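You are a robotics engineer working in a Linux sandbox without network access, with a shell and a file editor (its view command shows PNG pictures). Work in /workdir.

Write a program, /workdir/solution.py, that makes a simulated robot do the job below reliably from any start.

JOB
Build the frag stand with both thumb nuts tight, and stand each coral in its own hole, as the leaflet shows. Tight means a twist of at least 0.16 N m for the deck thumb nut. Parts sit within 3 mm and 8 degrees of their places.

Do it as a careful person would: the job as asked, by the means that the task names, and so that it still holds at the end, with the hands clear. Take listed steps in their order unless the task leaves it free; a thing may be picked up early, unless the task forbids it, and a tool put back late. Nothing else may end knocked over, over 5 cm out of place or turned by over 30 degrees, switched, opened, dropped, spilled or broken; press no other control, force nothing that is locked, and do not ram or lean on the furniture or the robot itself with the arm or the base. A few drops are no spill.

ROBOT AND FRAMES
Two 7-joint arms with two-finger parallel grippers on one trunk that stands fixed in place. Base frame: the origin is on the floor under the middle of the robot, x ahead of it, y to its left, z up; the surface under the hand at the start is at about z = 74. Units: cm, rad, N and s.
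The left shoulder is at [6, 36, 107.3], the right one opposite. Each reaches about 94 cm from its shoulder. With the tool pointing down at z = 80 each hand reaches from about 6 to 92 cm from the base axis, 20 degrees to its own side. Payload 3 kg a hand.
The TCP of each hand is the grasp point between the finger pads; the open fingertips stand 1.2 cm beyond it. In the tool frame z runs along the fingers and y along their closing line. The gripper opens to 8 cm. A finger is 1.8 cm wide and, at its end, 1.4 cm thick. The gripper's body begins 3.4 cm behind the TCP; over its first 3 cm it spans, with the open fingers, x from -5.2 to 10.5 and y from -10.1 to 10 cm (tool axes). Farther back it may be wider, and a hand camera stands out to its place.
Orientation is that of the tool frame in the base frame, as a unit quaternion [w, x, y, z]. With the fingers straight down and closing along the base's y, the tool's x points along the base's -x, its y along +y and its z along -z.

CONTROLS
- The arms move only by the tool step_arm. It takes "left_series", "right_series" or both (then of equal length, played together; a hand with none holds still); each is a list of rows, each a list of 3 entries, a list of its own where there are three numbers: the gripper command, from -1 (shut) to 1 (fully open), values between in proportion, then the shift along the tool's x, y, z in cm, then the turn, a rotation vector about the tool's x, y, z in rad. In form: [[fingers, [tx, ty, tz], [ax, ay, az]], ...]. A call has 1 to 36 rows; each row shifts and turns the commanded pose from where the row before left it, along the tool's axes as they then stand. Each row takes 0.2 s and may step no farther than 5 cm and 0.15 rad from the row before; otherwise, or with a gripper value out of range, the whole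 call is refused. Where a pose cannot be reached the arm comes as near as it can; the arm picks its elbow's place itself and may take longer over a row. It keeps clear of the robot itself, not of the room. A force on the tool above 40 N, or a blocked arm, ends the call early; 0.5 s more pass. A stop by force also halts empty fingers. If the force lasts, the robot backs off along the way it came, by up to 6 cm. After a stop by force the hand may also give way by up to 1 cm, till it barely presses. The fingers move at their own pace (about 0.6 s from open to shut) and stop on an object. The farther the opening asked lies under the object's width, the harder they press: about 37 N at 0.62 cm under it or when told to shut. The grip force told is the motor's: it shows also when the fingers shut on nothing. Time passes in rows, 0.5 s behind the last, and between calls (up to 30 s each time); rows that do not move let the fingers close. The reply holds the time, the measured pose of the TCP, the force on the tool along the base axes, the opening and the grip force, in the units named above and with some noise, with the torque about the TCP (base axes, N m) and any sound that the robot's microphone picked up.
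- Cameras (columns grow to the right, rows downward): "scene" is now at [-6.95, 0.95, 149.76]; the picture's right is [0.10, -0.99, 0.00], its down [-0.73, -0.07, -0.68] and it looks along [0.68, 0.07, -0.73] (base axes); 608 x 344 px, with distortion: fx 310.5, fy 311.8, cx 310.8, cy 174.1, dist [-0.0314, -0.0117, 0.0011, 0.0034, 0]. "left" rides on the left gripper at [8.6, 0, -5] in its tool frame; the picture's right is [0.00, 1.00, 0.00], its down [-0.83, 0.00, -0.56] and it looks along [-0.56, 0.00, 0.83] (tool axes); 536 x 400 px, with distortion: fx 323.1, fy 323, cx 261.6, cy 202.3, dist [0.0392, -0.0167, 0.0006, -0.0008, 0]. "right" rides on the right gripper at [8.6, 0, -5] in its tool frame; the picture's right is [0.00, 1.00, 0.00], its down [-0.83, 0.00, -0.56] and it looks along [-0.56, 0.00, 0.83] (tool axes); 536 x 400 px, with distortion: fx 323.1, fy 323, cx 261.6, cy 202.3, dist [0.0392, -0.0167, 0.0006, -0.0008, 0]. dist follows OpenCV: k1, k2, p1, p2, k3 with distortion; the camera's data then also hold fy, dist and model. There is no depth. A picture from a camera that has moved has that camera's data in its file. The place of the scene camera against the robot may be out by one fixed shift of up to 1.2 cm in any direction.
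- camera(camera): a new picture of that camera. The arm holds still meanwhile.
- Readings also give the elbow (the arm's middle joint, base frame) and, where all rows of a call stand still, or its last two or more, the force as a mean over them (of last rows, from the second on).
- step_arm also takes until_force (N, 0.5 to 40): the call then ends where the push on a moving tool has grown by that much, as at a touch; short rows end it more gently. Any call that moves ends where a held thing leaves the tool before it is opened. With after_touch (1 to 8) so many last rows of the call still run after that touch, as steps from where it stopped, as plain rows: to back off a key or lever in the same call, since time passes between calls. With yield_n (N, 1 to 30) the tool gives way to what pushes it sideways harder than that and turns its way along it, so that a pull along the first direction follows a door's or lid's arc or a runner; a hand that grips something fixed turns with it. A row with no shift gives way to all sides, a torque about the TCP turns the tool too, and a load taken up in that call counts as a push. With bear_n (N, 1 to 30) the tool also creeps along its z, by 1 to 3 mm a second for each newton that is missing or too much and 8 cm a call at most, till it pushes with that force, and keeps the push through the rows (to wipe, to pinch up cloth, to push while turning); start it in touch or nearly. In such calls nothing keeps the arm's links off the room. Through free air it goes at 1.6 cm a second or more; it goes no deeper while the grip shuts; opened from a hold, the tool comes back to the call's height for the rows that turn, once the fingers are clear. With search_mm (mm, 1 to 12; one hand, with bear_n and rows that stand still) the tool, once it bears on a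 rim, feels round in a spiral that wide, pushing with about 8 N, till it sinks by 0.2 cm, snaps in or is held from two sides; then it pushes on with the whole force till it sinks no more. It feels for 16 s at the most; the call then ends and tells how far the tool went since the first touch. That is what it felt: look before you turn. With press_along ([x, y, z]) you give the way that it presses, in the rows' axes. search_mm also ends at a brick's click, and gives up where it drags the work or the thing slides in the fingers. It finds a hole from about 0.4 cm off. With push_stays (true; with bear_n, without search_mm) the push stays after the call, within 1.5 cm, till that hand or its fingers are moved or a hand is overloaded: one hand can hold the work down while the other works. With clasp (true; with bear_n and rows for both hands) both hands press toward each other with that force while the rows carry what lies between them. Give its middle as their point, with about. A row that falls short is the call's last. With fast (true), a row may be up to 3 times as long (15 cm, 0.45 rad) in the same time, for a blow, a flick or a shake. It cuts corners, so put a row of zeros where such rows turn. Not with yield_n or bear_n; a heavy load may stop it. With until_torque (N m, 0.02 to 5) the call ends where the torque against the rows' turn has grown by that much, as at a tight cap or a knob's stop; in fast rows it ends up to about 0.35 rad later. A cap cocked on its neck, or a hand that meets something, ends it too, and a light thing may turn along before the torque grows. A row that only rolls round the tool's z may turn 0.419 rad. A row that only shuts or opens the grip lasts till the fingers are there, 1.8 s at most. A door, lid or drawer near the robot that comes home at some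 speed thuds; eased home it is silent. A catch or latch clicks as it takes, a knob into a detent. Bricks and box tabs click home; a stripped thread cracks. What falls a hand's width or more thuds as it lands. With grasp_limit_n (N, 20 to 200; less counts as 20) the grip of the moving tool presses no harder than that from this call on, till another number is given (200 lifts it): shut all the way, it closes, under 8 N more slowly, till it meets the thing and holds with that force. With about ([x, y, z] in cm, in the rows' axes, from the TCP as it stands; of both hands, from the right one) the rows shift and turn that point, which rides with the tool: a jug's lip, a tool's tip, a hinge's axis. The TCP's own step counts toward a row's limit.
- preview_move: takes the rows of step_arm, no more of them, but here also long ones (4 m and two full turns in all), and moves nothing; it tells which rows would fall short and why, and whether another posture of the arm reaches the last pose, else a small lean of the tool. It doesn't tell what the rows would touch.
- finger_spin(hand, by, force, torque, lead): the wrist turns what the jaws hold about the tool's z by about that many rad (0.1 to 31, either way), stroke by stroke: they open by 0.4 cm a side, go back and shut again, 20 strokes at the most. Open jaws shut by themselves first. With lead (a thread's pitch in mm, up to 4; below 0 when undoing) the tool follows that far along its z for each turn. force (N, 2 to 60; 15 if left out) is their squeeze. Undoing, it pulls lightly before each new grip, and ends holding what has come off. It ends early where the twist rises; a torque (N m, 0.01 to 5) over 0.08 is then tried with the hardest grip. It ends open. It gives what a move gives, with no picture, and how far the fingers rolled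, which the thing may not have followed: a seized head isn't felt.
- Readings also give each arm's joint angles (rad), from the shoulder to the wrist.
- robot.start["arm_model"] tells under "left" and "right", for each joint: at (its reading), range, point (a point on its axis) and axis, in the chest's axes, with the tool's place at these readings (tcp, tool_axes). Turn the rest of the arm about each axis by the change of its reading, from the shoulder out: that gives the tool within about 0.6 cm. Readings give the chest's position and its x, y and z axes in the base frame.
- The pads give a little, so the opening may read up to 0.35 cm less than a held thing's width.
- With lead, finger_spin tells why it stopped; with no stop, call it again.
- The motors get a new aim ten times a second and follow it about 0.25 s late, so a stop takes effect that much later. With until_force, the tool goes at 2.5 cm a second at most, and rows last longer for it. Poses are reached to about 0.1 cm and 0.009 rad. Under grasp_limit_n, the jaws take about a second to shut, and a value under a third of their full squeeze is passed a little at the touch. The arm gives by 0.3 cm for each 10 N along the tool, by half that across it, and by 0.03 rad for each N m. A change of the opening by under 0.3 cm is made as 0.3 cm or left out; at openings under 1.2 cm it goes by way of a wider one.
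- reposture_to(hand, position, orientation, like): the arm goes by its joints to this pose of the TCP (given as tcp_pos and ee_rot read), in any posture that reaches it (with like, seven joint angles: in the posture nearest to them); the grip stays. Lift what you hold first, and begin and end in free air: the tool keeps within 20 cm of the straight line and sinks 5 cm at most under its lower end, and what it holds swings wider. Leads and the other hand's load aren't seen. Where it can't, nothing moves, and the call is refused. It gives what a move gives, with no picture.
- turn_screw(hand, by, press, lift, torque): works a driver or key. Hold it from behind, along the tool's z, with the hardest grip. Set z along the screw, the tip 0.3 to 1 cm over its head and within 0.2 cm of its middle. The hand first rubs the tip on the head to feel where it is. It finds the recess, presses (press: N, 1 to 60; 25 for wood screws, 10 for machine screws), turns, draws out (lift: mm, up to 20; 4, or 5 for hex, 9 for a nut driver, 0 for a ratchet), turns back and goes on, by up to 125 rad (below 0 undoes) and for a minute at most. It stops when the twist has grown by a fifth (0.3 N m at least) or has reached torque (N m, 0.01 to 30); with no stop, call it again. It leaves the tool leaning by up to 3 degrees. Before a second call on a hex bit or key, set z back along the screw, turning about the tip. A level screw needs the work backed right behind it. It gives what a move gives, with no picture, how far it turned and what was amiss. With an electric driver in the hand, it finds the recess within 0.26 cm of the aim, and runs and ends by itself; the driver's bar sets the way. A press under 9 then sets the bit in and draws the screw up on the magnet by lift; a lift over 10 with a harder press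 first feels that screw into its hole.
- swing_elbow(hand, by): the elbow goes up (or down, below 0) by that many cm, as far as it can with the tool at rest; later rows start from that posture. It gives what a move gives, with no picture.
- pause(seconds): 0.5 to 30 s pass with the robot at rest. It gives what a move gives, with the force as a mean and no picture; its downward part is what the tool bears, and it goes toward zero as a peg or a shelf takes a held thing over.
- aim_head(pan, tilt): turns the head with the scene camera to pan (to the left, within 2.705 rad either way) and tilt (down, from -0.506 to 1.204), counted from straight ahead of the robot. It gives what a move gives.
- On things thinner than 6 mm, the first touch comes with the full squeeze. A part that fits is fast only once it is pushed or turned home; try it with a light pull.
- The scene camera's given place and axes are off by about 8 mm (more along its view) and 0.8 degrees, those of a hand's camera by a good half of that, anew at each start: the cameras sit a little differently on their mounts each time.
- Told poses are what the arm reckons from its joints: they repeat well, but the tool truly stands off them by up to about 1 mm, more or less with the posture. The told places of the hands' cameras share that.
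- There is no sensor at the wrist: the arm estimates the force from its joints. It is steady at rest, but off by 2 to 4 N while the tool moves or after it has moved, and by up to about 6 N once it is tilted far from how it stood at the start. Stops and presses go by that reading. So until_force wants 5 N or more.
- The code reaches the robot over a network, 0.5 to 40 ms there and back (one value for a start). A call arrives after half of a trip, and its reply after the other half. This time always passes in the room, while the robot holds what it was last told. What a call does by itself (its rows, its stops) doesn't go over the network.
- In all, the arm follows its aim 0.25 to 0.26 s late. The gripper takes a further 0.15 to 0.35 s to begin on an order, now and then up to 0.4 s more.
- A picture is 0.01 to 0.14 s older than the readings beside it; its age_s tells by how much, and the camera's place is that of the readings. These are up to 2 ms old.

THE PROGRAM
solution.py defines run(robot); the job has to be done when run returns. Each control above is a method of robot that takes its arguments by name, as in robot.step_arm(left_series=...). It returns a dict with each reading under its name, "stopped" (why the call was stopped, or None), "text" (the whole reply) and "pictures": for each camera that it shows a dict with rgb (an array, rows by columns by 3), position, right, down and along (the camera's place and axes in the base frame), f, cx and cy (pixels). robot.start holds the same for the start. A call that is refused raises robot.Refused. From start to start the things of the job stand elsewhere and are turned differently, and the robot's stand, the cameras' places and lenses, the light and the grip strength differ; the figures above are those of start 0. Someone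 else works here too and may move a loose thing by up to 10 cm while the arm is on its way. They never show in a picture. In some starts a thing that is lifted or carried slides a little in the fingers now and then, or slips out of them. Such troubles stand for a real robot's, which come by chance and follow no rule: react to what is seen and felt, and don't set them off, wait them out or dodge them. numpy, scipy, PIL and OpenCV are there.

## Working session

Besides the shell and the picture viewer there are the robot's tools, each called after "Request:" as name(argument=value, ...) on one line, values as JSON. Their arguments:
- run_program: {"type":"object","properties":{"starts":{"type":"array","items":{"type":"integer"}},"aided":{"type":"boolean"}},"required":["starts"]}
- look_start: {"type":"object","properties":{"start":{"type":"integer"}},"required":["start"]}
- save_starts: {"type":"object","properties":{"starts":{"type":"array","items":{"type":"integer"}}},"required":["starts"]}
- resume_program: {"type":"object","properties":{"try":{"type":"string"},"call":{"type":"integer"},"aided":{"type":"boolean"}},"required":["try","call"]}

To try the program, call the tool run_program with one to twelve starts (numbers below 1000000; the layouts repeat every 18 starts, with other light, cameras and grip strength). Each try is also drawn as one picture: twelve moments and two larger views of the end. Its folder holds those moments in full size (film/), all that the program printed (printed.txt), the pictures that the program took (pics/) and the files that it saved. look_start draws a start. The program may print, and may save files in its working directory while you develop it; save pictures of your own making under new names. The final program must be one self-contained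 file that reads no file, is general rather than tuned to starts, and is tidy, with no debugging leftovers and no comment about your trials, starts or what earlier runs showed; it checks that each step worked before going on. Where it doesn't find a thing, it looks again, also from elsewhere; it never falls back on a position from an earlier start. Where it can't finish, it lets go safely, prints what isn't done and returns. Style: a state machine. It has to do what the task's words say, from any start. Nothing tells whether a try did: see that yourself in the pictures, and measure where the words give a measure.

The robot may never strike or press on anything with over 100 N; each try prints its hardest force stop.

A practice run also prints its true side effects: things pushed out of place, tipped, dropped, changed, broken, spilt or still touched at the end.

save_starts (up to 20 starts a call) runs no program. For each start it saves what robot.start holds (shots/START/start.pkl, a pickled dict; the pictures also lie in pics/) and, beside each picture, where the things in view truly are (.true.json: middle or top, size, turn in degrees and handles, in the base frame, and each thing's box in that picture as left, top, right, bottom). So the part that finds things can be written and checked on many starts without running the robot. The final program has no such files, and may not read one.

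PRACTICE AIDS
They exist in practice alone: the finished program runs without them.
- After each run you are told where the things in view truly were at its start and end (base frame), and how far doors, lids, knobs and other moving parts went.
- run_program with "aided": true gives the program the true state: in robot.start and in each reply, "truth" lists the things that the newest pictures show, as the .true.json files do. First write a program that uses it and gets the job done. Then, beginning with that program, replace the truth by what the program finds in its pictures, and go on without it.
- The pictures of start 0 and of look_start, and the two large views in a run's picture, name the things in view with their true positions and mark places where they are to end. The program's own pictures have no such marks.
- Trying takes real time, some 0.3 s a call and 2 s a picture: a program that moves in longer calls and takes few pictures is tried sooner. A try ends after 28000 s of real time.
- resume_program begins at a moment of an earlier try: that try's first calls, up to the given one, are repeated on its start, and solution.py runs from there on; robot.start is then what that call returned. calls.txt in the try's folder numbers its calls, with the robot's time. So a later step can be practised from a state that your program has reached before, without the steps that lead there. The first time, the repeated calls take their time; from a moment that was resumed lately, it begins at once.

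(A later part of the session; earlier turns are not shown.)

```bash
cd /workdir; cat dev/p3_plates.py; cat dev/debug.py
```

```text
# ---------------------------------------------------------------- fitting outlines
# An outline is given as marks: rows of a point on an edge and the edge's direction there.

def edge_map(view):
    """Each pixel's edge as a vector at twice the angle of its normal, of length 1 on a clear edge."""
    if "edges" not in view.maps:
        image = cv2.GaussianBlur(np.sqrt(view.rgb + 0.03), (0, 0), 1.0)
        dx, dy = (cv2.Sobel(image, -1, *order) / 8 for order in ((1, 0), (0, 1)))
        xx, yy, xy = ((a * b).sum(axis=2) for a, b in ((dx, dx), (dy, dy), (dx, dy)))
        peak = cv2.dilate(xx + yy, np.ones((5, 5), np.uint8)) + 1e-4
        view.maps["edges"] = np.dstack([xx - yy, 2 * xy]) * (view.free / peak)[..., None]
    return view.maps["edges"]


def circle_marks(middle, axis, radius, count=40):
    spokes = ring(count)[:, :2] @ np.array(across(axis))
    return np.c_[middle + radius * spokes, np.cross(axis, spokes)]


def shown_marks(view, marks, usable):
    return marks[view.sample(view.raw, marks[None, :, :3], usable)[1][0]]


def edge_vectors(view, marks):
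    """What the edge map should show at marks."""
    du, dv = unit(view.project(marks[:, :3] + 0.02 * marks[:, 3:]) - view.project(marks[:, :3])).T
    return np.c_[dv * dv - du * du, -2 * du * dv]


def fit_outline(views, thing, outline, freedoms, count=1500):
    """The placing whose outline lies best on the pictures' edges, and the share of it that does.

    Each freedom is a likely shift and turn; the search draws placings from them, ever more narrowly.
    """
    chance, best, share = np.random.default_rng(0), np.zeros((1, len(freedoms))), 0.0
    for spread, blur in ((1.0, 2.5), (0.4, 2.0), (0.25, 1.4), (0.15, 1.0), (0.1, 0.7), (0.05, 0.7), (0.02, 0.7)):
        draws = best[chance.integers(len(best), size=count)] + spread * chance.normal(size=(count, len(freedoms)))
        trials = np.r_[best, draws]
        centre, changes = thing.shifted(best[0] @ freedoms), (trials - best[0]) @ freedoms
        spins, met, total = turn(changes[:, 3:]).transpose(0, 2, 1), np.zeros(len(trials)), 1e-6
        for view in views:
            marks = outline(view, centre)
            if len(marks):
                weights = np.linalg.norm(marks[:, :3] - view.place, axis=1, keepdims=True) ** -2
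                moved = (marks[:, :3] - centre.middle) @ spins + centre.middle + changes[:, None, :3]
                values, seen = view.sample(cv2.GaussianBlur(edge_map(view), (0, 0), blur), moved)
                met += (values * seen[..., None]).reshape(len(trials), -1) @ (weights * edge_vectors(view, marks)).ravel()
                total += weights.sum() + 6 * weights.mean() / len(views)
        shares = met * math.hypot(1.0, blur) / total
        order = np.argsort(0.015 * (trials ** 2).sum(axis=1) - shares)
        best, share = trials[order[:25]], shares[order[0]]
    return thing.shifted(best[0] @ freedoms), share


# ---------------------------------------------------------------- the large things

def mounted_deck(base):
    return Plate(*base.at(0.0, STUDS[0][1])[:2], base.yaw, DECK_TOP)


def plate_marks(view, plate, half, bores, usable):
    """A plate's upper rim, the lower rim of the sides that show, and its bores."""
    marks = [circle_marks(plate.at(u, v), UP, radius) for u, v, radius in bores]
    for axis, sign in itertools.product((0, 1), (-1, 1)):
        outward, along = sign * plate.axes[:, axis], plate.axes[:, 1 - axis]
        steps = np.arange(0.2 - half[1 - axis], half[1 - axis], 0.4)
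        rim = plate.middle + half[axis] * outward + np.outer(steps, along)
        for drop in (0.0, THICK) if (view.place - rim[0]) @ outward > 0 else (0.0,):
            marks.append(np.c_[rim - UP * drop, np.tile(along, (len(rim), 1))])
    return shown_marks(view, np.concatenate(marks), usable)


def base_outline(view, base):
    return plate_marks(view, base, BASE_HALF, BASE_BORES, view.clear)


def deck_outline(view, deck):
    return plate_marks(view, deck, DECK_HALF, DECK_BORES, view.clear)


def rack_outline(view, rack):
    return plate_marks(view, rack, RACK_HALF, RACK_BORES, view.clear)


def stand_outline(view, base):
    """The base together with the deck on it."""
    deck = mounted_deck(base)
    beside = view.clear & ~view.cover([deck.box(DECK_HALF, DECK_TOP - THICK, DECK_TOP)], 2)
    return np.r_[plate_marks(view, base, BASE_HALF, BASE_BORES, beside), deck_outline(view, deck)]


def fit_plate(views, plate, outline, shift=0.25, angle=0.012, pivot=None):
    """Fit a plate that is likely to be off by a shift, and by an angle round a pivot."""
    lever = np.zeros(3) if pivot is None else plate.middle - pivot
    freedoms = np.r_[np.eye(6)[:2] * shift, [[*np.cross(UP * angle, lever), *UP * angle]]]
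    return fit_outline(views, plate, outline, freedoms, int(100 + 900 * shift / math.sqrt(len(views))))


def track_plate(view, plate, outline, pivot):
    """Where a close picture shows a plate: about where it was, unless it clearly has been pushed."""
    near, share = fit_plate([view], plate, outline, pivot=pivot)
    far, better = fit_plate([view], fit_plate([view], plate, outline, 1.0, 0.05, pivot)[0], outline, pivot=pivot)
    pushed = better > share + 0.1 and np.linalg.norm(far.local(pivot) - plate.local(pivot)) < 2.2
    return (far, better) if pushed else (near, share)


def rectangle(half, middle=0.0):
    """The pattern of a rectangle that stands out from what is round it."""
    def pattern(u, v):
        outside = np.maximum(abs(u) - half[0], abs(v - middle) - half[1])
        return (outside < 0) - 0.7 * ((outside > 0.4) & (outside < 2.0))
    return pattern


def find_base(views, known):
    """The dark base, where it was or else known by its row of holes or the deck on it; or None."""
    def fit(base, outline):
        showing = nearest_views(views, base.middle, 8)
        return fit_plate(showing, fit_plate(showing, base, outline, 0.8, 0.03)[0], outline)

    mounted = bool(known and known.mounted)
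    fits = [fit(known.base, stand_outline if mounted else base_outline)] if known else []
    if fits and fits[0][1] > 0.5:
        return fits[0][0]
    dark, spots, white = [], [], []
    for view in views:
        blue = cv2.GaussianBlur(view.rgb[..., 2] / TABLE_COLOUR[2], (0, 0), 0.8)
        around = cv2.morphologyEx(blue, cv2.MORPH_CLOSE, np.ones((23, 23), np.uint8))
        dark.append(np.clip((0.8 - blue) * 4, 0, 1))
        spots.append(np.clip(3 * (0.9 - blue / (around + 0.01)), 0, 1) * (around < 1.0))
        white.append(np.clip((view.rgb.min(axis=2) / TABLE_COLOUR[0] - 1.1) * 4, 0, 1))

    def holes(u, v):
        gap = np.min([np.hypot(u - hole[0], v - hole[1]) for hole in BASE_HOLES], axis=0)
        return (gap < 0.55) - 0.3 * ((gap > 0.9) & (gap < 1.35))

    plate = (top_down(views, dark, BASE_TOP), rectangle(BASE_HALF))
    guesses = ((base_outline, (top_down(views, spots, BASE_TOP), holes)),
               (stand_outline, (top_down(views, white, DECK_TOP), rectangle(DECK_HALF, STUDS[0][1]))))
    for outline, layer in guesses[mounted:]:
        _, x, y, yaw = best_match([plate, layer], np.radians(np.arange(-180, 180, 3)), 19, (40, 88))
        fits.append(fit(Plate(x, y, yaw, BASE_TOP), outline))
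    base, share = max(fits, key=lambda found: found[1])
    return base if share > 0.25 else None


def find_deck(views, base):
    """The deck: on its spacers, on its rest or wherever it has come to lie; or None."""
    if fit_plate(nearest_views(views, base.middle, 8), mounted_deck(base), deck_outline, 0.08, 0.004)[1] > 0.35:
        return mounted_deck(base)
    fits = []
    for top in (DECK_REST_TOP, TABLE + THICK, BASE_TOP + THICK, 79.5):
        holes = merge_holes([hole for view in views for hole in find_holes(view, top)])
        deck, met = match_holes(holes, DECK_HOLES + DECK_EYES, 4.6, top)
        if met >= 5:
            fits.append(fit_plate(views, deck, deck_outline))
    return max(fits, key=lambda fit: fit[1])[0] if fits else None


def find_leaflet(views, solids):
    """The middle of the leaflet's front edge, turned so that `across` points up the board, or None."""
    papers = []
    for view in views:
        rgb = cv2.GaussianBlur(view.rgb, (0, 0), 0.8)
        blueness = (rgb[..., 2] - rgb[..., 0]) / (rgb[..., 2] + rgb[..., 0] + 0.05)
        papers.append(np.clip((0.06 - blueness) / 0.04, -1, 1) * (view.raw.max(axis=2) < 245) * ~view.cover(solids, 2))

    def pattern(u, v):
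        width = abs(u) < LEAFLET_HALF
        beside = (abs(u) > LEAFLET_HALF + 0.5) & (abs(u) < LEAFLET_HALF + 6)
        return (width & (v > 0) & (v < 4)) * 1.0 - (width & (v < 0) & (v > -3)) - 2.0 * (beside & (abs(v - 1) < 3))

    layers = [(top_down(views, papers, TABLE), pattern)]
    score, x, y, yaw = best_match(layers, np.radians(np.arange(-126, -53)), 29, (60, 106))
    return Plate(x, y, yaw, LEAFLET_TOP) if score > 0.25 else None


@dataclass
class Scenery:
    """The large things on the table."""
    base: Plate
    deck: Plate
    racks: list
    leaflet: Plate = None
    rest: Plate = None

    @property
    def mounted(self):
        return self.deck is not None and self.deck.top == DECK_TOP

    def slabs(self):
        """Each plate with its half sizes and the height of its underside, legs included."""
        slabs = [(self.base, BASE_HALF, TABLE), *((rack, RACK_HALF, TABLE) for rack in self.racks)]
        if self.deck:
            slabs.append((self.deck, DECK_HALF, self.deck.top - THICK))
        if self.rest:
            slabs.append((self.rest, REST_HALF, TABLE))
        return slabs

    def holes(self):
        """The mouths of all holes that take a coral."""
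        plates = [(self.base, BASE_HOLES), *((rack, RACK_HOLES) for rack in self.racks)]
        return [plate.at(u, v) for plate, holes in plates + [(self.deck, DECK_HOLES)] * self.mounted for u, v in holes]

    def solids(self):
        solids = [plate.box(half, under, plate.top) for plate, half, under in self.slabs()]
        if self.leaflet:
            section = ((0.0, TABLE), (LEAFLET_DEPTH, LEAFLET_TOP), (20.0, TABLE))
            solids.append(self.leaflet.points([(u, v, z) for u in (-LEAFLET_HALF, LEAFLET_HALF) for v, z in section]))
        return solids

    def level_at(self, point):
        """Height of the surface on which a thing seen at a point rests."""
        return max([TABLE] + [plate.top for plate, half, _ in self.slabs()
                              if point[2] > plate.top and (abs(plate.local(point)[:2]) < half).all()])

    def open_ground(self, points):
        """Which points are over the table, and neither on the leaflet nor behind it."""
        ground = (points[..., 0] > 34) & (points[..., 0] < 98) & (abs(points[..., 1]) < 68)
        if not self.leaflet:
            return ground
        local = self.leaflet.local(points)
        return ground & ((local[..., 1] < 0.5) | (abs(local[..., 0]) > LEAFLET_HALF))

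    def leaflet_gaps(self, points):
        if not self.leaflet:
            return np.full(points.shape[:-1], np.inf)
        u, v, z = np.moveaxis(self.leaflet.local(points), -1, 0)
        front = ((z - TABLE) * LEAFLET_DEPTH - v * (LEAFLET_TOP - TABLE)) / math.hypot(LEAFLET_DEPTH, LEAFLET_TOP - TABLE)
        return solid_gaps([np.maximum.reduce([front, z - LEAFLET_TOP, v - 20.0]), abs(u) - LEAFLET_HALF])

    def gaps(self, points):
        """Distance of points from the table, the leaflet and the plates without their legs."""
        plates = [box_gaps(plate.local(points), [((-half[0], -half[1], plate.top - 0.6), (*half, plate.top))])
                  for plate, half, _ in self.slabs()]
        return np.minimum.reduce([points[..., 2] - TABLE, self.leaflet_gaps(points), *plates])

    def hides(self, points, eye):
        """Which points lie under or behind a plate, as seen from a place."""
        hidden = np.zeros(points.shape[:-1], bool)
        for plate, half, _ in self.slabs():
            (u, v, z), (eye_u, eye_v, eye_z) = np.moveaxis(plate.local(points), -1, 0), plate.local(eye)
            for level in (plate.top, plate.top - 0.6):
                t = (level - z) / (eye_z - z)
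                hidden |= (z < level - 0.1) & (abs(u + t * (eye_u - u)) < half[0] + 0.1) & (abs(v + t * (eye_v - v)) < half[1] + 0.1)
        return hidden

    def screens(self, points, rays):
        """Which rays end on a large thing, and which do so before they reach their points."""
        def on_level(z):
            return points + rays * ((z - points[:, 2:]) / np.minimum(rays[:, 2:], -1e-3))

        over, hidden = ~self.open_ground(on_level(TABLE) + [0.8, 0.0, 0.0]), np.zeros(len(points), bool)
        for plate, half, _ in self.slabs():
            for z in (plate.top, plate.top - 0.8, plate.top - 1.6):
                inside = (abs(plate.local(on_level(z))[:, :2]) < np.add(half, 0.25)).all(axis=1)
                over |= inside
                hidden |= inside & (points[:, 2] < z)
        return over, hidden


def find_scenery(views, known=None):
    """The large things, or None. Unless they are known from earlier, the cameras are calibrated too."""
    deck, racks = find_white_plates(views, calibrate=not known)
    rest = known.rest if known else deck and replace(deck, top=deck.top - THICK)
    for rack in known.racks if known else ():
        rack, share = fit_plate(nearest_views(views, rack.middle, 6), rack, rack_outline, 0.5, 0.03)
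        if share > 0.3 and len(racks) < 2 and all(np.linalg.norm(rack.middle - other.middle) > 11 for other in racks):
            racks.append(rack)
    base = find_base(views, known)
    if base and known:
        deck = mounted_deck(base) if known.mounted else find_deck(views, base)
    if not base or not deck:
        return None
    scenery = Scenery(base, deck, racks, None, rest)
    scenery.leaflet = find_leaflet(views, scenery.solids()) or known and known.leaflet
    return scenery




# ---------------------------------------------------------------- DEV LOGGING (not part of the solution)
import pickle as _pk, time as _time, copy as _copy, sys as _sys, traceback as _tb
np.set_printoptions(precision=2, suppress=True, linewidth=200)
_log = open('log.txt', 'w'); _dump = open('views.pkl', 'wb'); _D = dict(t=0.0, truth=None, job=None, state='', calls=0, pics=0)
def _L(*a):
    _log.write('%6.1f c%d ' % (_D['t'], _D['calls']) + ' '.join(str(x) for x in a).replace('np.float64', '') + '\n'); _log.flush()
class _Proxy:
    def __init__(s, r):
        s._r = r; s.Refused = r.Refused; s.start = dict(r.start)
        if 'arm_model' not in s.start:
            rep = r.pause(seconds=.5); s.start.update(rep); s.start.update(_MODEL)
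    def __getattr__(s, name):
        f = getattr(s._r, name)
        def call(**kw):
            _D['calls'] += 1
            rep = f(**kw); _D['t'] = rep.get('time_s', _D['t'])
            if name == 'preview_move':
                _D['calls'] -= 0
                if 'every row is in reach' not in rep['text']: _L('   PREVIEW', rep['text'][:300].replace('\n', ' '))
                return rep
            if name == 'camera':
                _D['truth'] = rep.get('truth'); return rep
            if name == 'finger_spin' and 'fingers rolled' not in rep:
                _L('   KEYS', list(rep)); rep['fingers rolled'] = float(rep['text'].split('fingers rolled:')[1].split()[0])
            hs = [h for h in HANDS if h + '_series' in kw or kw.get('hand') == h]
            extra = [l for l in rep['text'].split('\n') if l and not l.startswith(('left', 'right', 'chest', 'head', 'time', 'stopped', 'truth'))]
            opts = {k: v for k, v in kw.items() if not k.endswith('series') and k not in ('press_along', 'hand')}
            st = (rep['stopped'] or '').replace("the force on the tool changed by as much as was asked; the commanded pose now lies on the row's line, as far along as the tool got", 'TOUCH')
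            _L('   .', name[:4], *[f"{h[0]} n{len(kw.get(h + '_series', []))} p{rep[h + '_tcp_pos']} f{rep[h + '_force']} tz{rep[h + '_ft_torque'][2]} w{rep[h + '_width']} q7 {rep[h + '_joint angles'][6]} q3 {rep[h + '_joint angles'][2]:.1f}" for h in hs], opts or '', st[:150], str(extra)[:200] if extra else '')
            e = _D['job'] and _D['job'].errand
            if _D['truth'] and e and _D['state'] == 'tighten' and name == 'finger_spin':
                _D['calls'] += 1; _D['truth'] = s._r.camera(camera=e.arm.hand).get('truth'); t = _true('deck thumb nut', e.arm.pose.place); b = _true('frag stand base')
                _L('   nut', t and (t['centre'], t['yaw'], t['tilt']), 'base', b and (b['centre'], b['yaw']), rep.get('fingers rolled'), st[:40])
            return rep
        return call
def _name(p): return {'spacer': 'deck spacer', 'nut': 'deck thumb nut', 'deck': 'upper deck'}.get(p.kind, f'{p.colour} {p.kind} coral')
def _true(name, near=None):
    T = [t for t in (_D['truth'] or []) if t['name'] == name]
    return min(T, key=lambda t: 0 if near is None else np.linalg.norm(near - t['centre'])) if T else None
def _cmp(body, part):
    t = _true(_name(part), body.middle)
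    return f"err {body.middle - t['centre']} tilt {math.degrees(body.tilt):.0f}/{t['tilt']} yaw {t['yaw']}" if t else 'no truth'
_look0 = Arm.look
def _look(s, solids):
    v = _look0(s, solids); j = _D['job']; e = j.errand
    rec = dict(state=_D['state'], call=_D['calls'], t=_D['t'], hand=v.hand, tcp=v.tcp, tool=v.tool, width=v.opening, mount=v.mount.copy(), gain=v.gain, truth=_D['truth'],
               png=cv2.imencode('.png', v.raw)[1], cam=dict(position=v.told_place, right=v.told_axes[:, 0], down=v.told_axes[:, 1], along=v.told_axes[:, 2], f=v.lens[0, 0], fy=v.lens[1, 1], cx=v.lens[0, 2], cy=v.lens[1, 2], dist=v.dist),
               held=j.held, part=e and PARTS.index(e.part), arm=e and e.arm.hand, grip=e and (e.grip.foot, e.grip.axis, e.grip.width), body=e and (e.body.foot, e.body.axis), world=_plain(j.world),
               arms=[(a.pose.place, a.pose.axes, a.width) for a in j.arms])
    _pk.dump(rec, _dump); _dump.flush(); _L('   pic', _D['pics'], v.hand); _D['pics'] += 1
    return v
Arm.look = _look
def _plain(w):
    if not w: return None
    P = lambda p: p and (p.x, p.y, p.yaw, p.top); sc = w.scenery
    return dict(base=P(sc.base), deck=P(sc.deck), racks=[P(r) for r in sc.racks], leaflet=P(sc.leaflet), rest=P(sc.rest), loose={PARTS.index(p): (b.foot, b.axis) for p, b in w.loose.items()}, done=[PARTS.index(p) for p in w.done])
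_track0 = track_plate
def track_plate(*a):
    r = _track0(*a); _D['share'] = round(float(r[1]), 2); return r
_held0 = sight_held
def sight_held(*a):
    r = _held0(*a); _D['hshare'] = round(float(r[1]), 2); return r
_again0 = find_again
def find_again(*a, **k):
    r = _again0(*a, **k); _D['score'] = round(float(r[1]), 2); return r
_refine0 = refine
def refine(*a, **k):
    r = _refine0(*a, **k); _D['score'] = round(float(r[1]), 2); return r
def _wrap(name, after=None, state=True):
    f = getattr(Job, name)
    def g(s, *a, **k):
        _D['job'] = s; c0 = _time.process_time()
        if state: _D['state'] = name; _L('==', name, s.errand.part if s.errand else '')
        try: r = f(s, *a, **k)
        except Exception as x:
            if state: _L('!! TROUBLE', name, x, 'score', _D.get('score'), 'share', _D.get('share'), 'hshare', _D.get('hshare'))
            if not isinstance(x, (Trouble, s.robot.Refused)): _L(_tb.format_exc())
            raise
        if after: after(s, r, *a)
        if state and _time.process_time() - c0 > 4: _L('   cpu %.0f' % (_time.process_time() - c0))
        return r
    g.__name__ = name; setattr(Job, name, g)
def _a_choose(s, r):
    e = s.errand
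    if e: _L('   plan', e.part, e.arm.hand, 'lean', e.grip.lean, 'cost %.1f' % e.cost, 'open', e.pick.opening, 'at', e.body.foot, 'tilt %.0f' % math.degrees(e.body.tilt), 'MEET' if e.meeting else 'SHIFT' if not e.seat else 'home' if e.seat.final else ('RACK' if e.seat.plate else 'TABLE', e.seat.body(e.part).foot))
def _a_survey(s, r):
    if s.world: _L('   world', s.world.scenery, 'done', len(s.world.done), 'mounts', [a.mount * [1, 1, 1, 100, 100, 100] for a in s.arms], '\n', [(str(p)[:12], b.foot, round(b.tilt, 1)) for p, b in s.world.loose.items()])
def _a_sight(s, r): _L('   sight', 'ok' if r else 'SHIFTED', 'score', _D.get('score'), _cmp(s.errand.body, s.errand.part) if s.errand.part is not DECK else '')
def _a_follow(s, r, plate, *a):
    t = _true('frag stand base' if plate is s.world.scenery.base else 'upper deck' if plate is s.world.scenery.deck else 'coral holder', plate.at(0, 0))
    _L('   follow', np.array([plate.x, plate.y, math.degrees(plate.yaw)]), 'share', _D.get('share'), t and (np.array([plate.x, plate.y]) - t['centre'][:2], t['yaw']))
_load0 = Job.sight_load
def _load(s, views):
    e = s.errand; g = e.grip; P = e.arm.pose; r = _load0(s, views); b = e.grip.body(e.part, P); t = _true(_name(e.part), b.middle)
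    _L('   load share', _D['hshare'], 'moved', e.grip.foot - g.foot, (e.grip.axis - g.axis)[:2], *(('toolerr', (b.middle - t['centre']) @ P.axes, 'tilt %.0f/%s' % (math.degrees(b.tilt), t['tilt'])) if t else ()))
    return r
Job.sight_load = _load
def _a_down(s, r): _L('   height %.2f' % s.height(), '->', r.__name__)
def _a_letgo(s, r):
    e = s.errand; _L('   placed', 'score', _D.get('score'), _cmp(e.seat.body(e.part), e.part) if e.seat and e.part is not DECK else '')
def _a_carry(s, r): _L('   put cost %.1f' % s.errand.put.cost, 'open', s.errand.put.opening)
for _n in ('approach', 'take', 'lift', 'pass_on', 'stow', 'line_up', 'back_off', 'run_down', 'tighten', 'recover', 'shed', 'finish'): _wrap(_n)
_wrap('choose', _a_choose); _wrap('survey', _a_survey); _wrap('set_down', _a_down); _wrap('start_nut', _a_down); _wrap('let_go', _a_letgo); _wrap('carry', _a_carry)
_wrap('bears_twist', lambda s, r: _L('   bears', r, 'turns %.2f' % (s.turned[s.errand.part] / math.tau)), False); _wrap('sight_part', _a_sight, False); _wrap('follow', _a_follow, False)
def run(robot):
    Job(_Proxy(robot)).run()
```

```bash
cd /workdir; grep -n "chaos" runs/037_start144/log.txt | head -3; grep -n "world\|== take white\|TROUBLE\|follow" runs/037_start144/log.txt | cut -c1-330 | sed -n 8,30p; n=$(grep -n "met something beside" runs/037_start144/log.txt | head -1 | cut -d: -f1); sed -n "$((n-14)),${n}p" runs/037_start144/log.txt | cut -c1-220
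```

```text
149: 170.4 c119    follow [ 68.54   6.59 -65.65] share 0.78 (array([-0.06, -0.01]), -66.0)
159: 182.2 c125    follow [ 68.49   6.58 -65.56] share 0.79 (array([-0.11, -0.02]), -66.0)
166: 186.3 c128    follow [ 51.53   2.12 -86.58] share 0.84 (array([0.03, 0.02]), -87.0)
168: 186.3 c129 == take white deck
171: 189.1 c131    follow [ 51.49   2.14 -86.55] share 0.85 (array([-0.01,  0.04]), -87.0)
209: 227.3 c166    world Scenery(base=Plate(x=(68.53182233585623), y=(6.511598336187233), yaw=(-1.1488695227510792), top=77.0), deck=Plate(x=(47.06389034575486), y=(0.24528700374688056), yaw=(-1.5108573311548685), top=74.8), racks=[Plate(x=(64.88668336131566), y=(29.405914057276917), yaw=0.05577455023802823, top=76.4), Plate(x=(
218: 248.2 c171    follow [ 47.04   0.17 -86.78] share 0.85 (array([-0.06, -0.13]), -87.0)
220: 248.2 c172 == take white deck
223: 251.1 c174    follow [ 47.03   0.12 -86.79] share 0.69 (array([-0.07, -0.18]), -87.0)
227: 254.3 c177 !! TROUBLE take the left hand met something beside the white deck score 0.88 share 0.69 hshare 0.64
257: 283.3 c205    world Scenery(base=Plate(x=(68.55104547949674), y=(6.534352608953566), yaw=(-1.1482151881723084), top=77.0), deck=Plate(x=(47.061873503845774), y=(0.2592776836500013), yaw=(-1.5103274738802444), top=74.8), racks=[Plate(x=(64.88132446067448), y=(29.416740967805964), yaw=0.05564418452081795, top=76.4), Plate(x=(
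266: 307.1 c210    follow [ 47.03   0.13 -86.77] share 0.84 (array([-0.07, -0.17]), -87.0)
268: 307.1 c211 == take white deck
271: 309.9 c213    follow [ 47.03   0.12 -86.75] share 0.76 (array([-0.07, -0.18]), -87.0)
276: 313.2 c217 !! TROUBLE take the left hand met something beside the white deck score 0.88 share 0.76 hshare 0.64
307: 344.7 c246    world Scenery(base=Plate(x=(68.54735140575991), y=(6.521899260492094), yaw=(-1.1494670898689268), top=77.0), deck=Plate(x=(47.07225932551014), y=(0.2740370507849132), yaw=(-1.5104779726604871), top=74.8), racks=[Plate(x=(64.8765277705693), y=(29.421958543622505), yaw=0.05261089234225913, top=76.4), Plate(x=(68
316: 368.4 c251    follow [ 47.09   0.26 -86.6 ] share 0.85 (array([-0.01, -0.04]), -87.0)
318: 368.4 c252 == take white deck
321: 371.2 c254    follow [ 47.09   0.26 -86.6 ] share 0.83 (array([-0.01, -0.04]), -87.0)
325: 373.8 c257 !! TROUBLE take the right hand met something beside the white deck score 0.87 share 0.83 hshare 0.64
355: 403.2 c285    world Scenery(base=Plate(x=(68.52557036094119), y=(6.519650212254606), yaw=(-1.149448944722298), top=77.0), deck=Plate(x=(47.06082528098234), y=(0.24542536843153423), yaw=(-1.5107152161557629), top=74.8), racks=[Plate(x=(64.86729676296792), y=(29.416903263196343), yaw=0.05211426803492473, top=76.4), Plate(x=(6
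364: 427.7 c290    follow [ 47.05   0.13 -86.77] share 0.85 (array([-0.05, -0.17]), -87.0)
366: 427.7 c291 == take white deck
 227.3 c166    plan white deck left lean 0 cost 3.0 open 6.6 at [47.06  0.25 74.  ] tilt 0 home
 227.3 c166 == approach white deck
 243.7 c168    . step r n11 p[38.09, -49.93, 107.92] f[-0.1, 0.1, 1.7] tz0.1 w7.97 q7 -0.318 q3 -0.2   
 248.2 c170    . step l n16 p[47.11, 0.32, 82.39] f[0.3, 0.0, -0.3] tz-0.05 w6.56 q7 -0.583 q3 0.4   
 248.2 c171    pic 66 left
 248.2 c171    follow [ 47.04   0.17 -86.78] share 0.85 (array([-0.06, -0.13]), -87.0)
 248.2 c172    sight ok score 0.88 
 248.2 c172 == take white deck
 251.1 c173    . step l n5 p[47.05, 0.29, 77.59] f[1.4, -0.2, 0.0] tz-0.14 w6.56 q7 -0.515 q3 0.3 {'until_force': 10.0}  
 251.1 c174    pic 67 left
 251.1 c174    follow [ 47.03   0.12 -86.79] share 0.69 (array([-0.07, -0.18]), -87.0)
 251.1 c175    sight ok score 0.88 
 252.9 c176    . step l n1 p[47.02, 0.08, 76.85] f[1.0, 0.7, 0.3] tz-0.21 w6.56 q7 -0.506 q3 0.3   
 254.3 c177    . step l n4 p[47.07, -0.01, 76.1] f[1.0, 0.3, 0.0] tz-0.32 w6.56 q7 -0.497 q3 0.3 {'until_force': 8.0} stopped in row 4 (left hand): TOUCH 
 254.3 c177 !! TROUBLE take the left hand met something beside the white deck score 0.88 share 0.69 hshare 0.64
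```

```bash
cd /workdir; cat dev/p2_view.py; cat tmp/sub.py
```

```text
# ---------------------------------------------------------------- pictures

TABLE_COLOUR = np.array([0.44, 0.50, 0.55], np.float32)


class View:
    """A hand camera's picture, with the colours balanced on the table."""

    def __init__(self, picture, hand, mount, tcp, tool, opening):
        self.hand, self.mount = hand, mount
        self.tcp, self.tool, self.opening = tcp, tool, opening
        self.told_place = np.array(picture["position"], float)
        told = np.array([picture[k] for k in ("right", "down", "along")], float).T
        self.told_axes = Rotation.from_matrix(told).as_matrix()
        self.lens = np.array([[picture["f"], 0.0, picture["cx"]],
                              [0.0, picture.get("fy", picture["f"]), picture["cy"]], [0.0, 0.0, 1.0]])
        self.dist = np.array(picture.get("dist", [0.0] * 5), float)
        self.raw = np.asarray(picture["rgb"])
        self.gain = np.ones(3, np.float32)
        self.maps = {}
        self.correct()

    @property
    def rgb(self):
        return self.raw * self.gain

    def correct(self, margin=6):
        """Apply the mount's calibration and mask the fingers."""
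        self.place = self.told_place + self.told_axes @ self.mount[:3]
        self.axes = self.told_axes @ turn(self.mount[3:])
        fingers = [box_corners(*box) @ self.tool.T + self.tcp for box in finger_boxes(self.opening)]
        self.free = self.clear = ~self.cover(fingers, margin)

    def mask(self, solids):
        """Note which pixels are clear of the fingers and of some solids."""
        self.clear = self.free & ~self.cover(solids, 3)

    def balance(self, solids, fallback):
        """Scale the colours so that the bare table looks the same in every picture."""
        self.maps = {}
        rows, cols = np.mgrid[2:self.raw.shape[0]:5, 2:self.raw.shape[1]:5].reshape(2, -1)
        x, y, _ = self.on_level(np.c_[cols, rows], TABLE).T
        bare = (self.free & ~self.cover(solids, 5))[rows, cols] & (x > 40) & (x < 95) & (abs(y) < 60)
        colours = self.raw[rows[bare], cols[bare]].astype(np.float32) + 1
        colours = colours[colours.max(axis=1) < 243]
        if len(colours) < 250:
            self.gain = fallback
            return
        blueness = colours[:, 2] / colours[:, 0]
        low, high = np.percentile(blueness, (45, 90))
        self.gain = TABLE_COLOUR / np.median(colours[(blueness >= low) & (blueness <= high)], axis=0)

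    def project(self, points):
        """Pixels of points; points behind the camera land far outside the picture."""
        local = (points - self.place) @ self.axes
        depth = np.maximum(local[..., 2], 0.05)
        x, y = local[..., 0] / depth, local[..., 1] / depth
        r2 = np.minimum(x * x + y * y, 1.5)
        k1, k2, p1, p2, k3 = self.dist
        radial = 1 + r2 * (k1 + r2 * (k2 + r2 * k3))
        near = r2 < 1.5
        xd = x * radial + near * (2 * p1 * x * y + p2 * (r2 + 2 * x * x))
        yd = y * radial + near * (p1 * (r2 + 2 * y * y) + 2 * p2 * x * y)
        return np.stack([xd * self.lens[0, 0] + self.lens[0, 2], yd * self.lens[1, 1] + self.lens[1, 2]], -1)

    def normalised(self, pixels):
        return cv2.undistortPoints(np.asarray(pixels, float).reshape(-1, 1, 2), self.lens, self.dist)[:, 0]

    def on_level(self, pixels, z):
        """Where the rays through pixels meet a level plane."""
        flat = self.normalised(pixels)
        rays = np.c_[flat, np.ones(len(flat))] @ self.axes.T
        return self.place + rays * ((z - self.place[2]) / np.minimum(rays[:, 2:], -1e-3))

    def cover(self, solids, margin=0):
        """Mask of the pixels that convex solids, each given by its corners, take up."""
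        mask = np.zeros(self.raw.shape[:2], np.uint8)
        for corners in solids:
            depth = (corners - self.place) @ self.axes[:, 2]
            front, behind = depth > 1.0, depth <= 1.0
            if not front.any():
                continue
            share = (depth[front, None] - 1.0) / (depth[front, None] - depth[behind])
            cuts = corners[front, None] + share[..., None] * (corners[behind] - corners[front, None])
            pixels = self.project(np.r_[corners[front], cuts.reshape(-1, 3)])
            cv2.fillConvexPoly(mask, cv2.convexHull(np.round(pixels).astype(np.int32)), 1)
        if margin:
            mask = cv2.dilate(mask, np.ones((2 * margin + 1,) * 2, np.uint8))
        return mask > 0

    def sample(self, image, points, usable=None):
        """Values of an image at points (a two-dimensional array of them), and where they count."""
        pixels = self.project(points).astype(np.float32)
        values = cv2.remap(image, pixels, None, cv2.INTER_LINEAR, borderMode=cv2.BORDER_REPLICATE)
        mask = (self.free if usable is None else usable).astype(np.uint8)
        return values, cv2.remap(mask, pixels, None, cv2.INTER_NEAREST) > 0

    def scale(self, points, directions):
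        """Pixels per cm for small steps from points along directions."""
        return np.linalg.norm(self.project(points + 0.1 * directions) - self.project(points), axis=-1) * 10

    def edges(self, image, points, normals, reach, usable=None):
        """Offset along each normal to the steepest rise of an image, and how clear that rise is."""
        steps = np.linspace(-1.3 * reach, 1.3 * reach, 53)
        values, seen = self.sample(image, points[:, None] + steps[:, None] * normals[:, None], usable)
        rise = ndimage.gaussian_filter1d(values, 2.0, axis=1, order=1, mode="nearest")
        rows, best = np.arange(len(points)), 6 + rise[:, 6:-6].argmax(axis=1)
        before, peak, after = (rise[rows, best + k] for k in (-1, 0, 1))
        shift = np.clip((before - after) / np.minimum(2 * (before - 2 * peak + after), -1e-9), -0.5, 0.5)
        contrast = (values[rows, best + 5] - values[rows, best - 5]) / (values[rows, best] + 0.08)
        clear = seen[:, 10:-10].all(axis=1) & (peak >= before) & (peak >= after)
        return steps[best] + shift * (steps[1] - steps[0]), np.clip(contrast / 0.15, 0, 1) * clear


def nearest_views(views, point, count):
    showing = [view for view in views if view.sample(view.raw, point + ring(4)[None] * 1.2)[1].all()]
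    return sorted(showing, key=lambda view: np.linalg.norm(view.place - point))[:count]


def robust_solve(rows, targets, weights, scale, damping):
    """Weighted linear least squares that lets outliers go; also gives the final weights."""
    used = weights
    for spread in (4 * scale, 2 * scale, scale, scale, scale):
        solution = np.linalg.solve(rows.T @ (rows * used[:, None]) + np.diag(damping), rows.T @ (used * targets))
        used = weights / (1 + ((rows @ solution - targets) / spread) ** 2) ** 2
    return solution, used


CELL = 0.4
GRID = np.stack(np.meshgrid(np.arange(26.0, 112.0, CELL), np.arange(-74.0, 74.0, CELL), [0.0], indexing="ij"), -1)[:, :, 0]


def top_down(views, images, z):
    """The mean of several pictures' maps, laid on the grid at a height."""
    total, count = np.zeros((2, *GRID.shape[:2]), np.float32)
    for view, image in zip(views, images):
        values, seen = view.sample(image, GRID + UP * z)
        total += values * seen
        count += seen
    return total / (count + 0.7)


def best_match(layers, yaws, reach, x_range):
    """Score, place and turn at which patterns, functions of (along, across), suit their maps best."""
    span = np.arange(-int(reach / CELL), int(reach / CELL) + 1) * CELL
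    dx, dy = np.meshgrid(span, span, indexing="ij")
    allowed = (GRID[..., 0] > x_range[0]) & (GRID[..., 0] < x_range[1]) & (abs(GRID[..., 1]) < 42)
    best = (-np.inf, 0.0, 0.0, 0.0)
    for yaw in yaws:
        c, s = math.cos(yaw), math.sin(yaw)
        score = np.where(allowed, 0.0, -9.0)
        for image, pattern in layers:
            kernel = pattern(c * dx + s * dy, c * dy - s * dx).astype(np.float32)
            score += cv2.filter2D(image, -1, kernel / abs(kernel).sum(), borderType=cv2.BORDER_REPLICATE)
        i, j = np.unravel_index(score.argmax(), score.shape)
        best = max(best, (score[i, j], *GRID[i, j, :2], yaw))
    return best


# ---------------------------------------------------------------- white plates and calibration

def fit_hole(view, brightness, centre, radius):
    """Centre and radius of the dark round hole near a point, or None."""
    spokes, centre = ring(32), centre.copy()
    for reach in (0.3, 0.2):
        offsets, weights = view.edges(brightness, centre + radius * spokes, spokes, reach)
        if weights.sum() < 26:
            return None
        step, used = robust_solve(np.c_[spokes[:, :2], np.ones(32)], offsets, weights, 0.05, [1e-3] * 3)
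        centre[:2] += step[:2]
        radius += step[2]
    return (centre, radius) if used.sum() > 20 and 0.25 < radius < 0.85 else None


def find_holes(view, level=RACK_TOP):
    """Holes in the white plates that a picture shows, as points at the plates' height."""
    red = np.ascontiguousarray(view.rgb[..., 0])
    around = cv2.morphologyEx(cv2.GaussianBlur(red, (0, 0), 1), cv2.MORPH_CLOSE, np.ones((41, 41), np.uint8))
    dark = (red < 0.7 * around) & (around > TABLE_COLOUR[0]) & view.free
    _, _, stats, middles = cv2.connectedComponentsWithStats(dark.astype(np.uint8))
    holes = []
    for area, pixel in zip(stats[1:, cv2.CC_STAT_AREA], middles[1:]):
        centre, right, below = view.on_level(pixel + np.array([[0, 0], [1, 0], [0, 1]]), level)
        radius = math.sqrt(area * abs(np.cross(right - centre, below - centre)[2]) / math.pi)
        hole = fit_hole(view, red, centre, radius) if area > 12 and 0.2 < radius < 0.9 else None
        if hole:
            holes.append(hole[0])
    return holes


def match_holes(holes, pattern, pitch, top):
    """The plate whose pattern explains most holes, and how many of its own holes were met."""
    local = np.c_[pattern, np.full(len(pattern), top)]
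    best = (0.0, 0, None)
    for a, b in itertools.permutations(holes, 2):
        if abs(np.linalg.norm(b - a) - 2 * pitch) < 0.6 and (b - a)[0] >= 0:
            yaw = math.atan2(b[1] - a[1], b[0] - a[0])
            offsets = local[:, :2] @ turn(UP * yaw)[:2, :2].T
            middles = (a + b)[:2] / 2 - offsets
            gaps = np.linalg.norm((middles[:, None] + offsets)[:, :, None] - holes[:, :2], axis=-1).min(axis=2)
            scores = np.clip(1.5 - gaps, 0, 1).sum(axis=1)
            k = scores.argmax()
            if scores[k] > best[0]:
                best = (scores[k], int((gaps[k] < 1.0).sum()), Plate(*middles[k], yaw, top))
    return best[2], best[1]


def merge_holes(holes):
    """One place for each hole, out of the sightings in several pictures."""
    groups = []
    for hole in holes:
        group = next((g for g in groups if np.linalg.norm(np.mean(g, axis=0) - hole) < 1.5), None)
        if group is None:
            groups.append([hole])
        else:
            group.append(hole)
    return np.array([np.mean(g, axis=0) for g in groups]).reshape(-1, 3)


def find_white_plates(views, calibrate=False):
    """The deck on its rest and the racks; can fit the cameras' mounts to their holes on the way."""
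    sightings = [(view, hole) for view in views for hole in find_holes(view)]
    holes = merge_holes([hole for _, hole in sightings])
    plates, matches = [], []
    for pattern, pitch, top, least in ((DECK_HOLES + DECK_EYES, 4.6, DECK_REST_TOP, 6),
                                       (RACK_HOLES, 5.8, RACK_TOP, 5), (RACK_HOLES, 5.8, RACK_TOP, 5)):
        plate, met = match_holes(holes, pattern, pitch, top)
        if met < least:
            continue
        for u, v in pattern:
            holes = holes[np.linalg.norm(holes - plate.at(u, v), axis=1) > 1.5]
            matches += [(len(plates), u, v, view, view.normalised(view.project(hole))[0])
                        for view, hole in sightings if np.linalg.norm(hole - plate.at(u, v)) < 1.6]
        plates.append(plate)
    if calibrate and matches:
        adjust_bundle(views, plates, matches)
    decks = [p for p in plates if p.top == DECK_REST_TOP]
    return (decks[0] if decks else None), [p for p in plates if p.top == RACK_TOP]


def adjust_bundle(views, plates, matches):
    """Refine the plates' places and both cameras' mounts together."""
    index, u, v, seen_by, seen = zip(*matches)
    index, u, v, seen = map(np.array, (index, u, v, seen))
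    side = np.array([HANDS.index(view.hand) for view in seen_by])
    places = np.array([view.told_place for view in seen_by])
    axes = np.array([view.told_axes for view in seen_by])
    tops = np.array([plate.top for plate in plates])[index]
    spread = np.tile([0.5] * 3 + [0.008] * 3, 2)

    def errors(values):
        mounts = values[:12].reshape(2, 6)
        x, y, yaw = values[12:].reshape(-1, 3)[index].T
        points = np.c_[x + u * np.cos(yaw) - v * np.sin(yaw), y + u * np.sin(yaw) + v * np.cos(yaw), tops]
        local = np.einsum("ni,nij->nj", points - places, axes) - mounts[side, :3]
        local = np.einsum("ni,nij->nj", local, turn(mounts[:, 3:])[side])
        return np.r_[((local[:, :2] / local[:, 2:] - seen) / 0.0015).ravel(), values[:12] / spread]

    start = np.r_[np.zeros(12), np.ravel([(p.x, p.y, p.yaw) for p in plates])]
    values = optimize.least_squares(errors, start, loss="soft_l1", f_scale=1.5, x_scale="jac").x
    for plate, (x, y, yaw) in zip(plates, values[12:].reshape(-1, 3)):
        plate.x, plate.y, plate.yaw = x, y, yaw
    for view in views:
        view.mount[:] = values[:12].reshape(2, 6)[HANDS.index(view.hand)]
        view.correct()


def sub(f,a,b,n=1):
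    f='/workdir/dev/'+f
    s=open(f).read(); assert s.count(a)==n,(f,a,s.count(a)); open(f,'w').write(s.replace(a,b))
```

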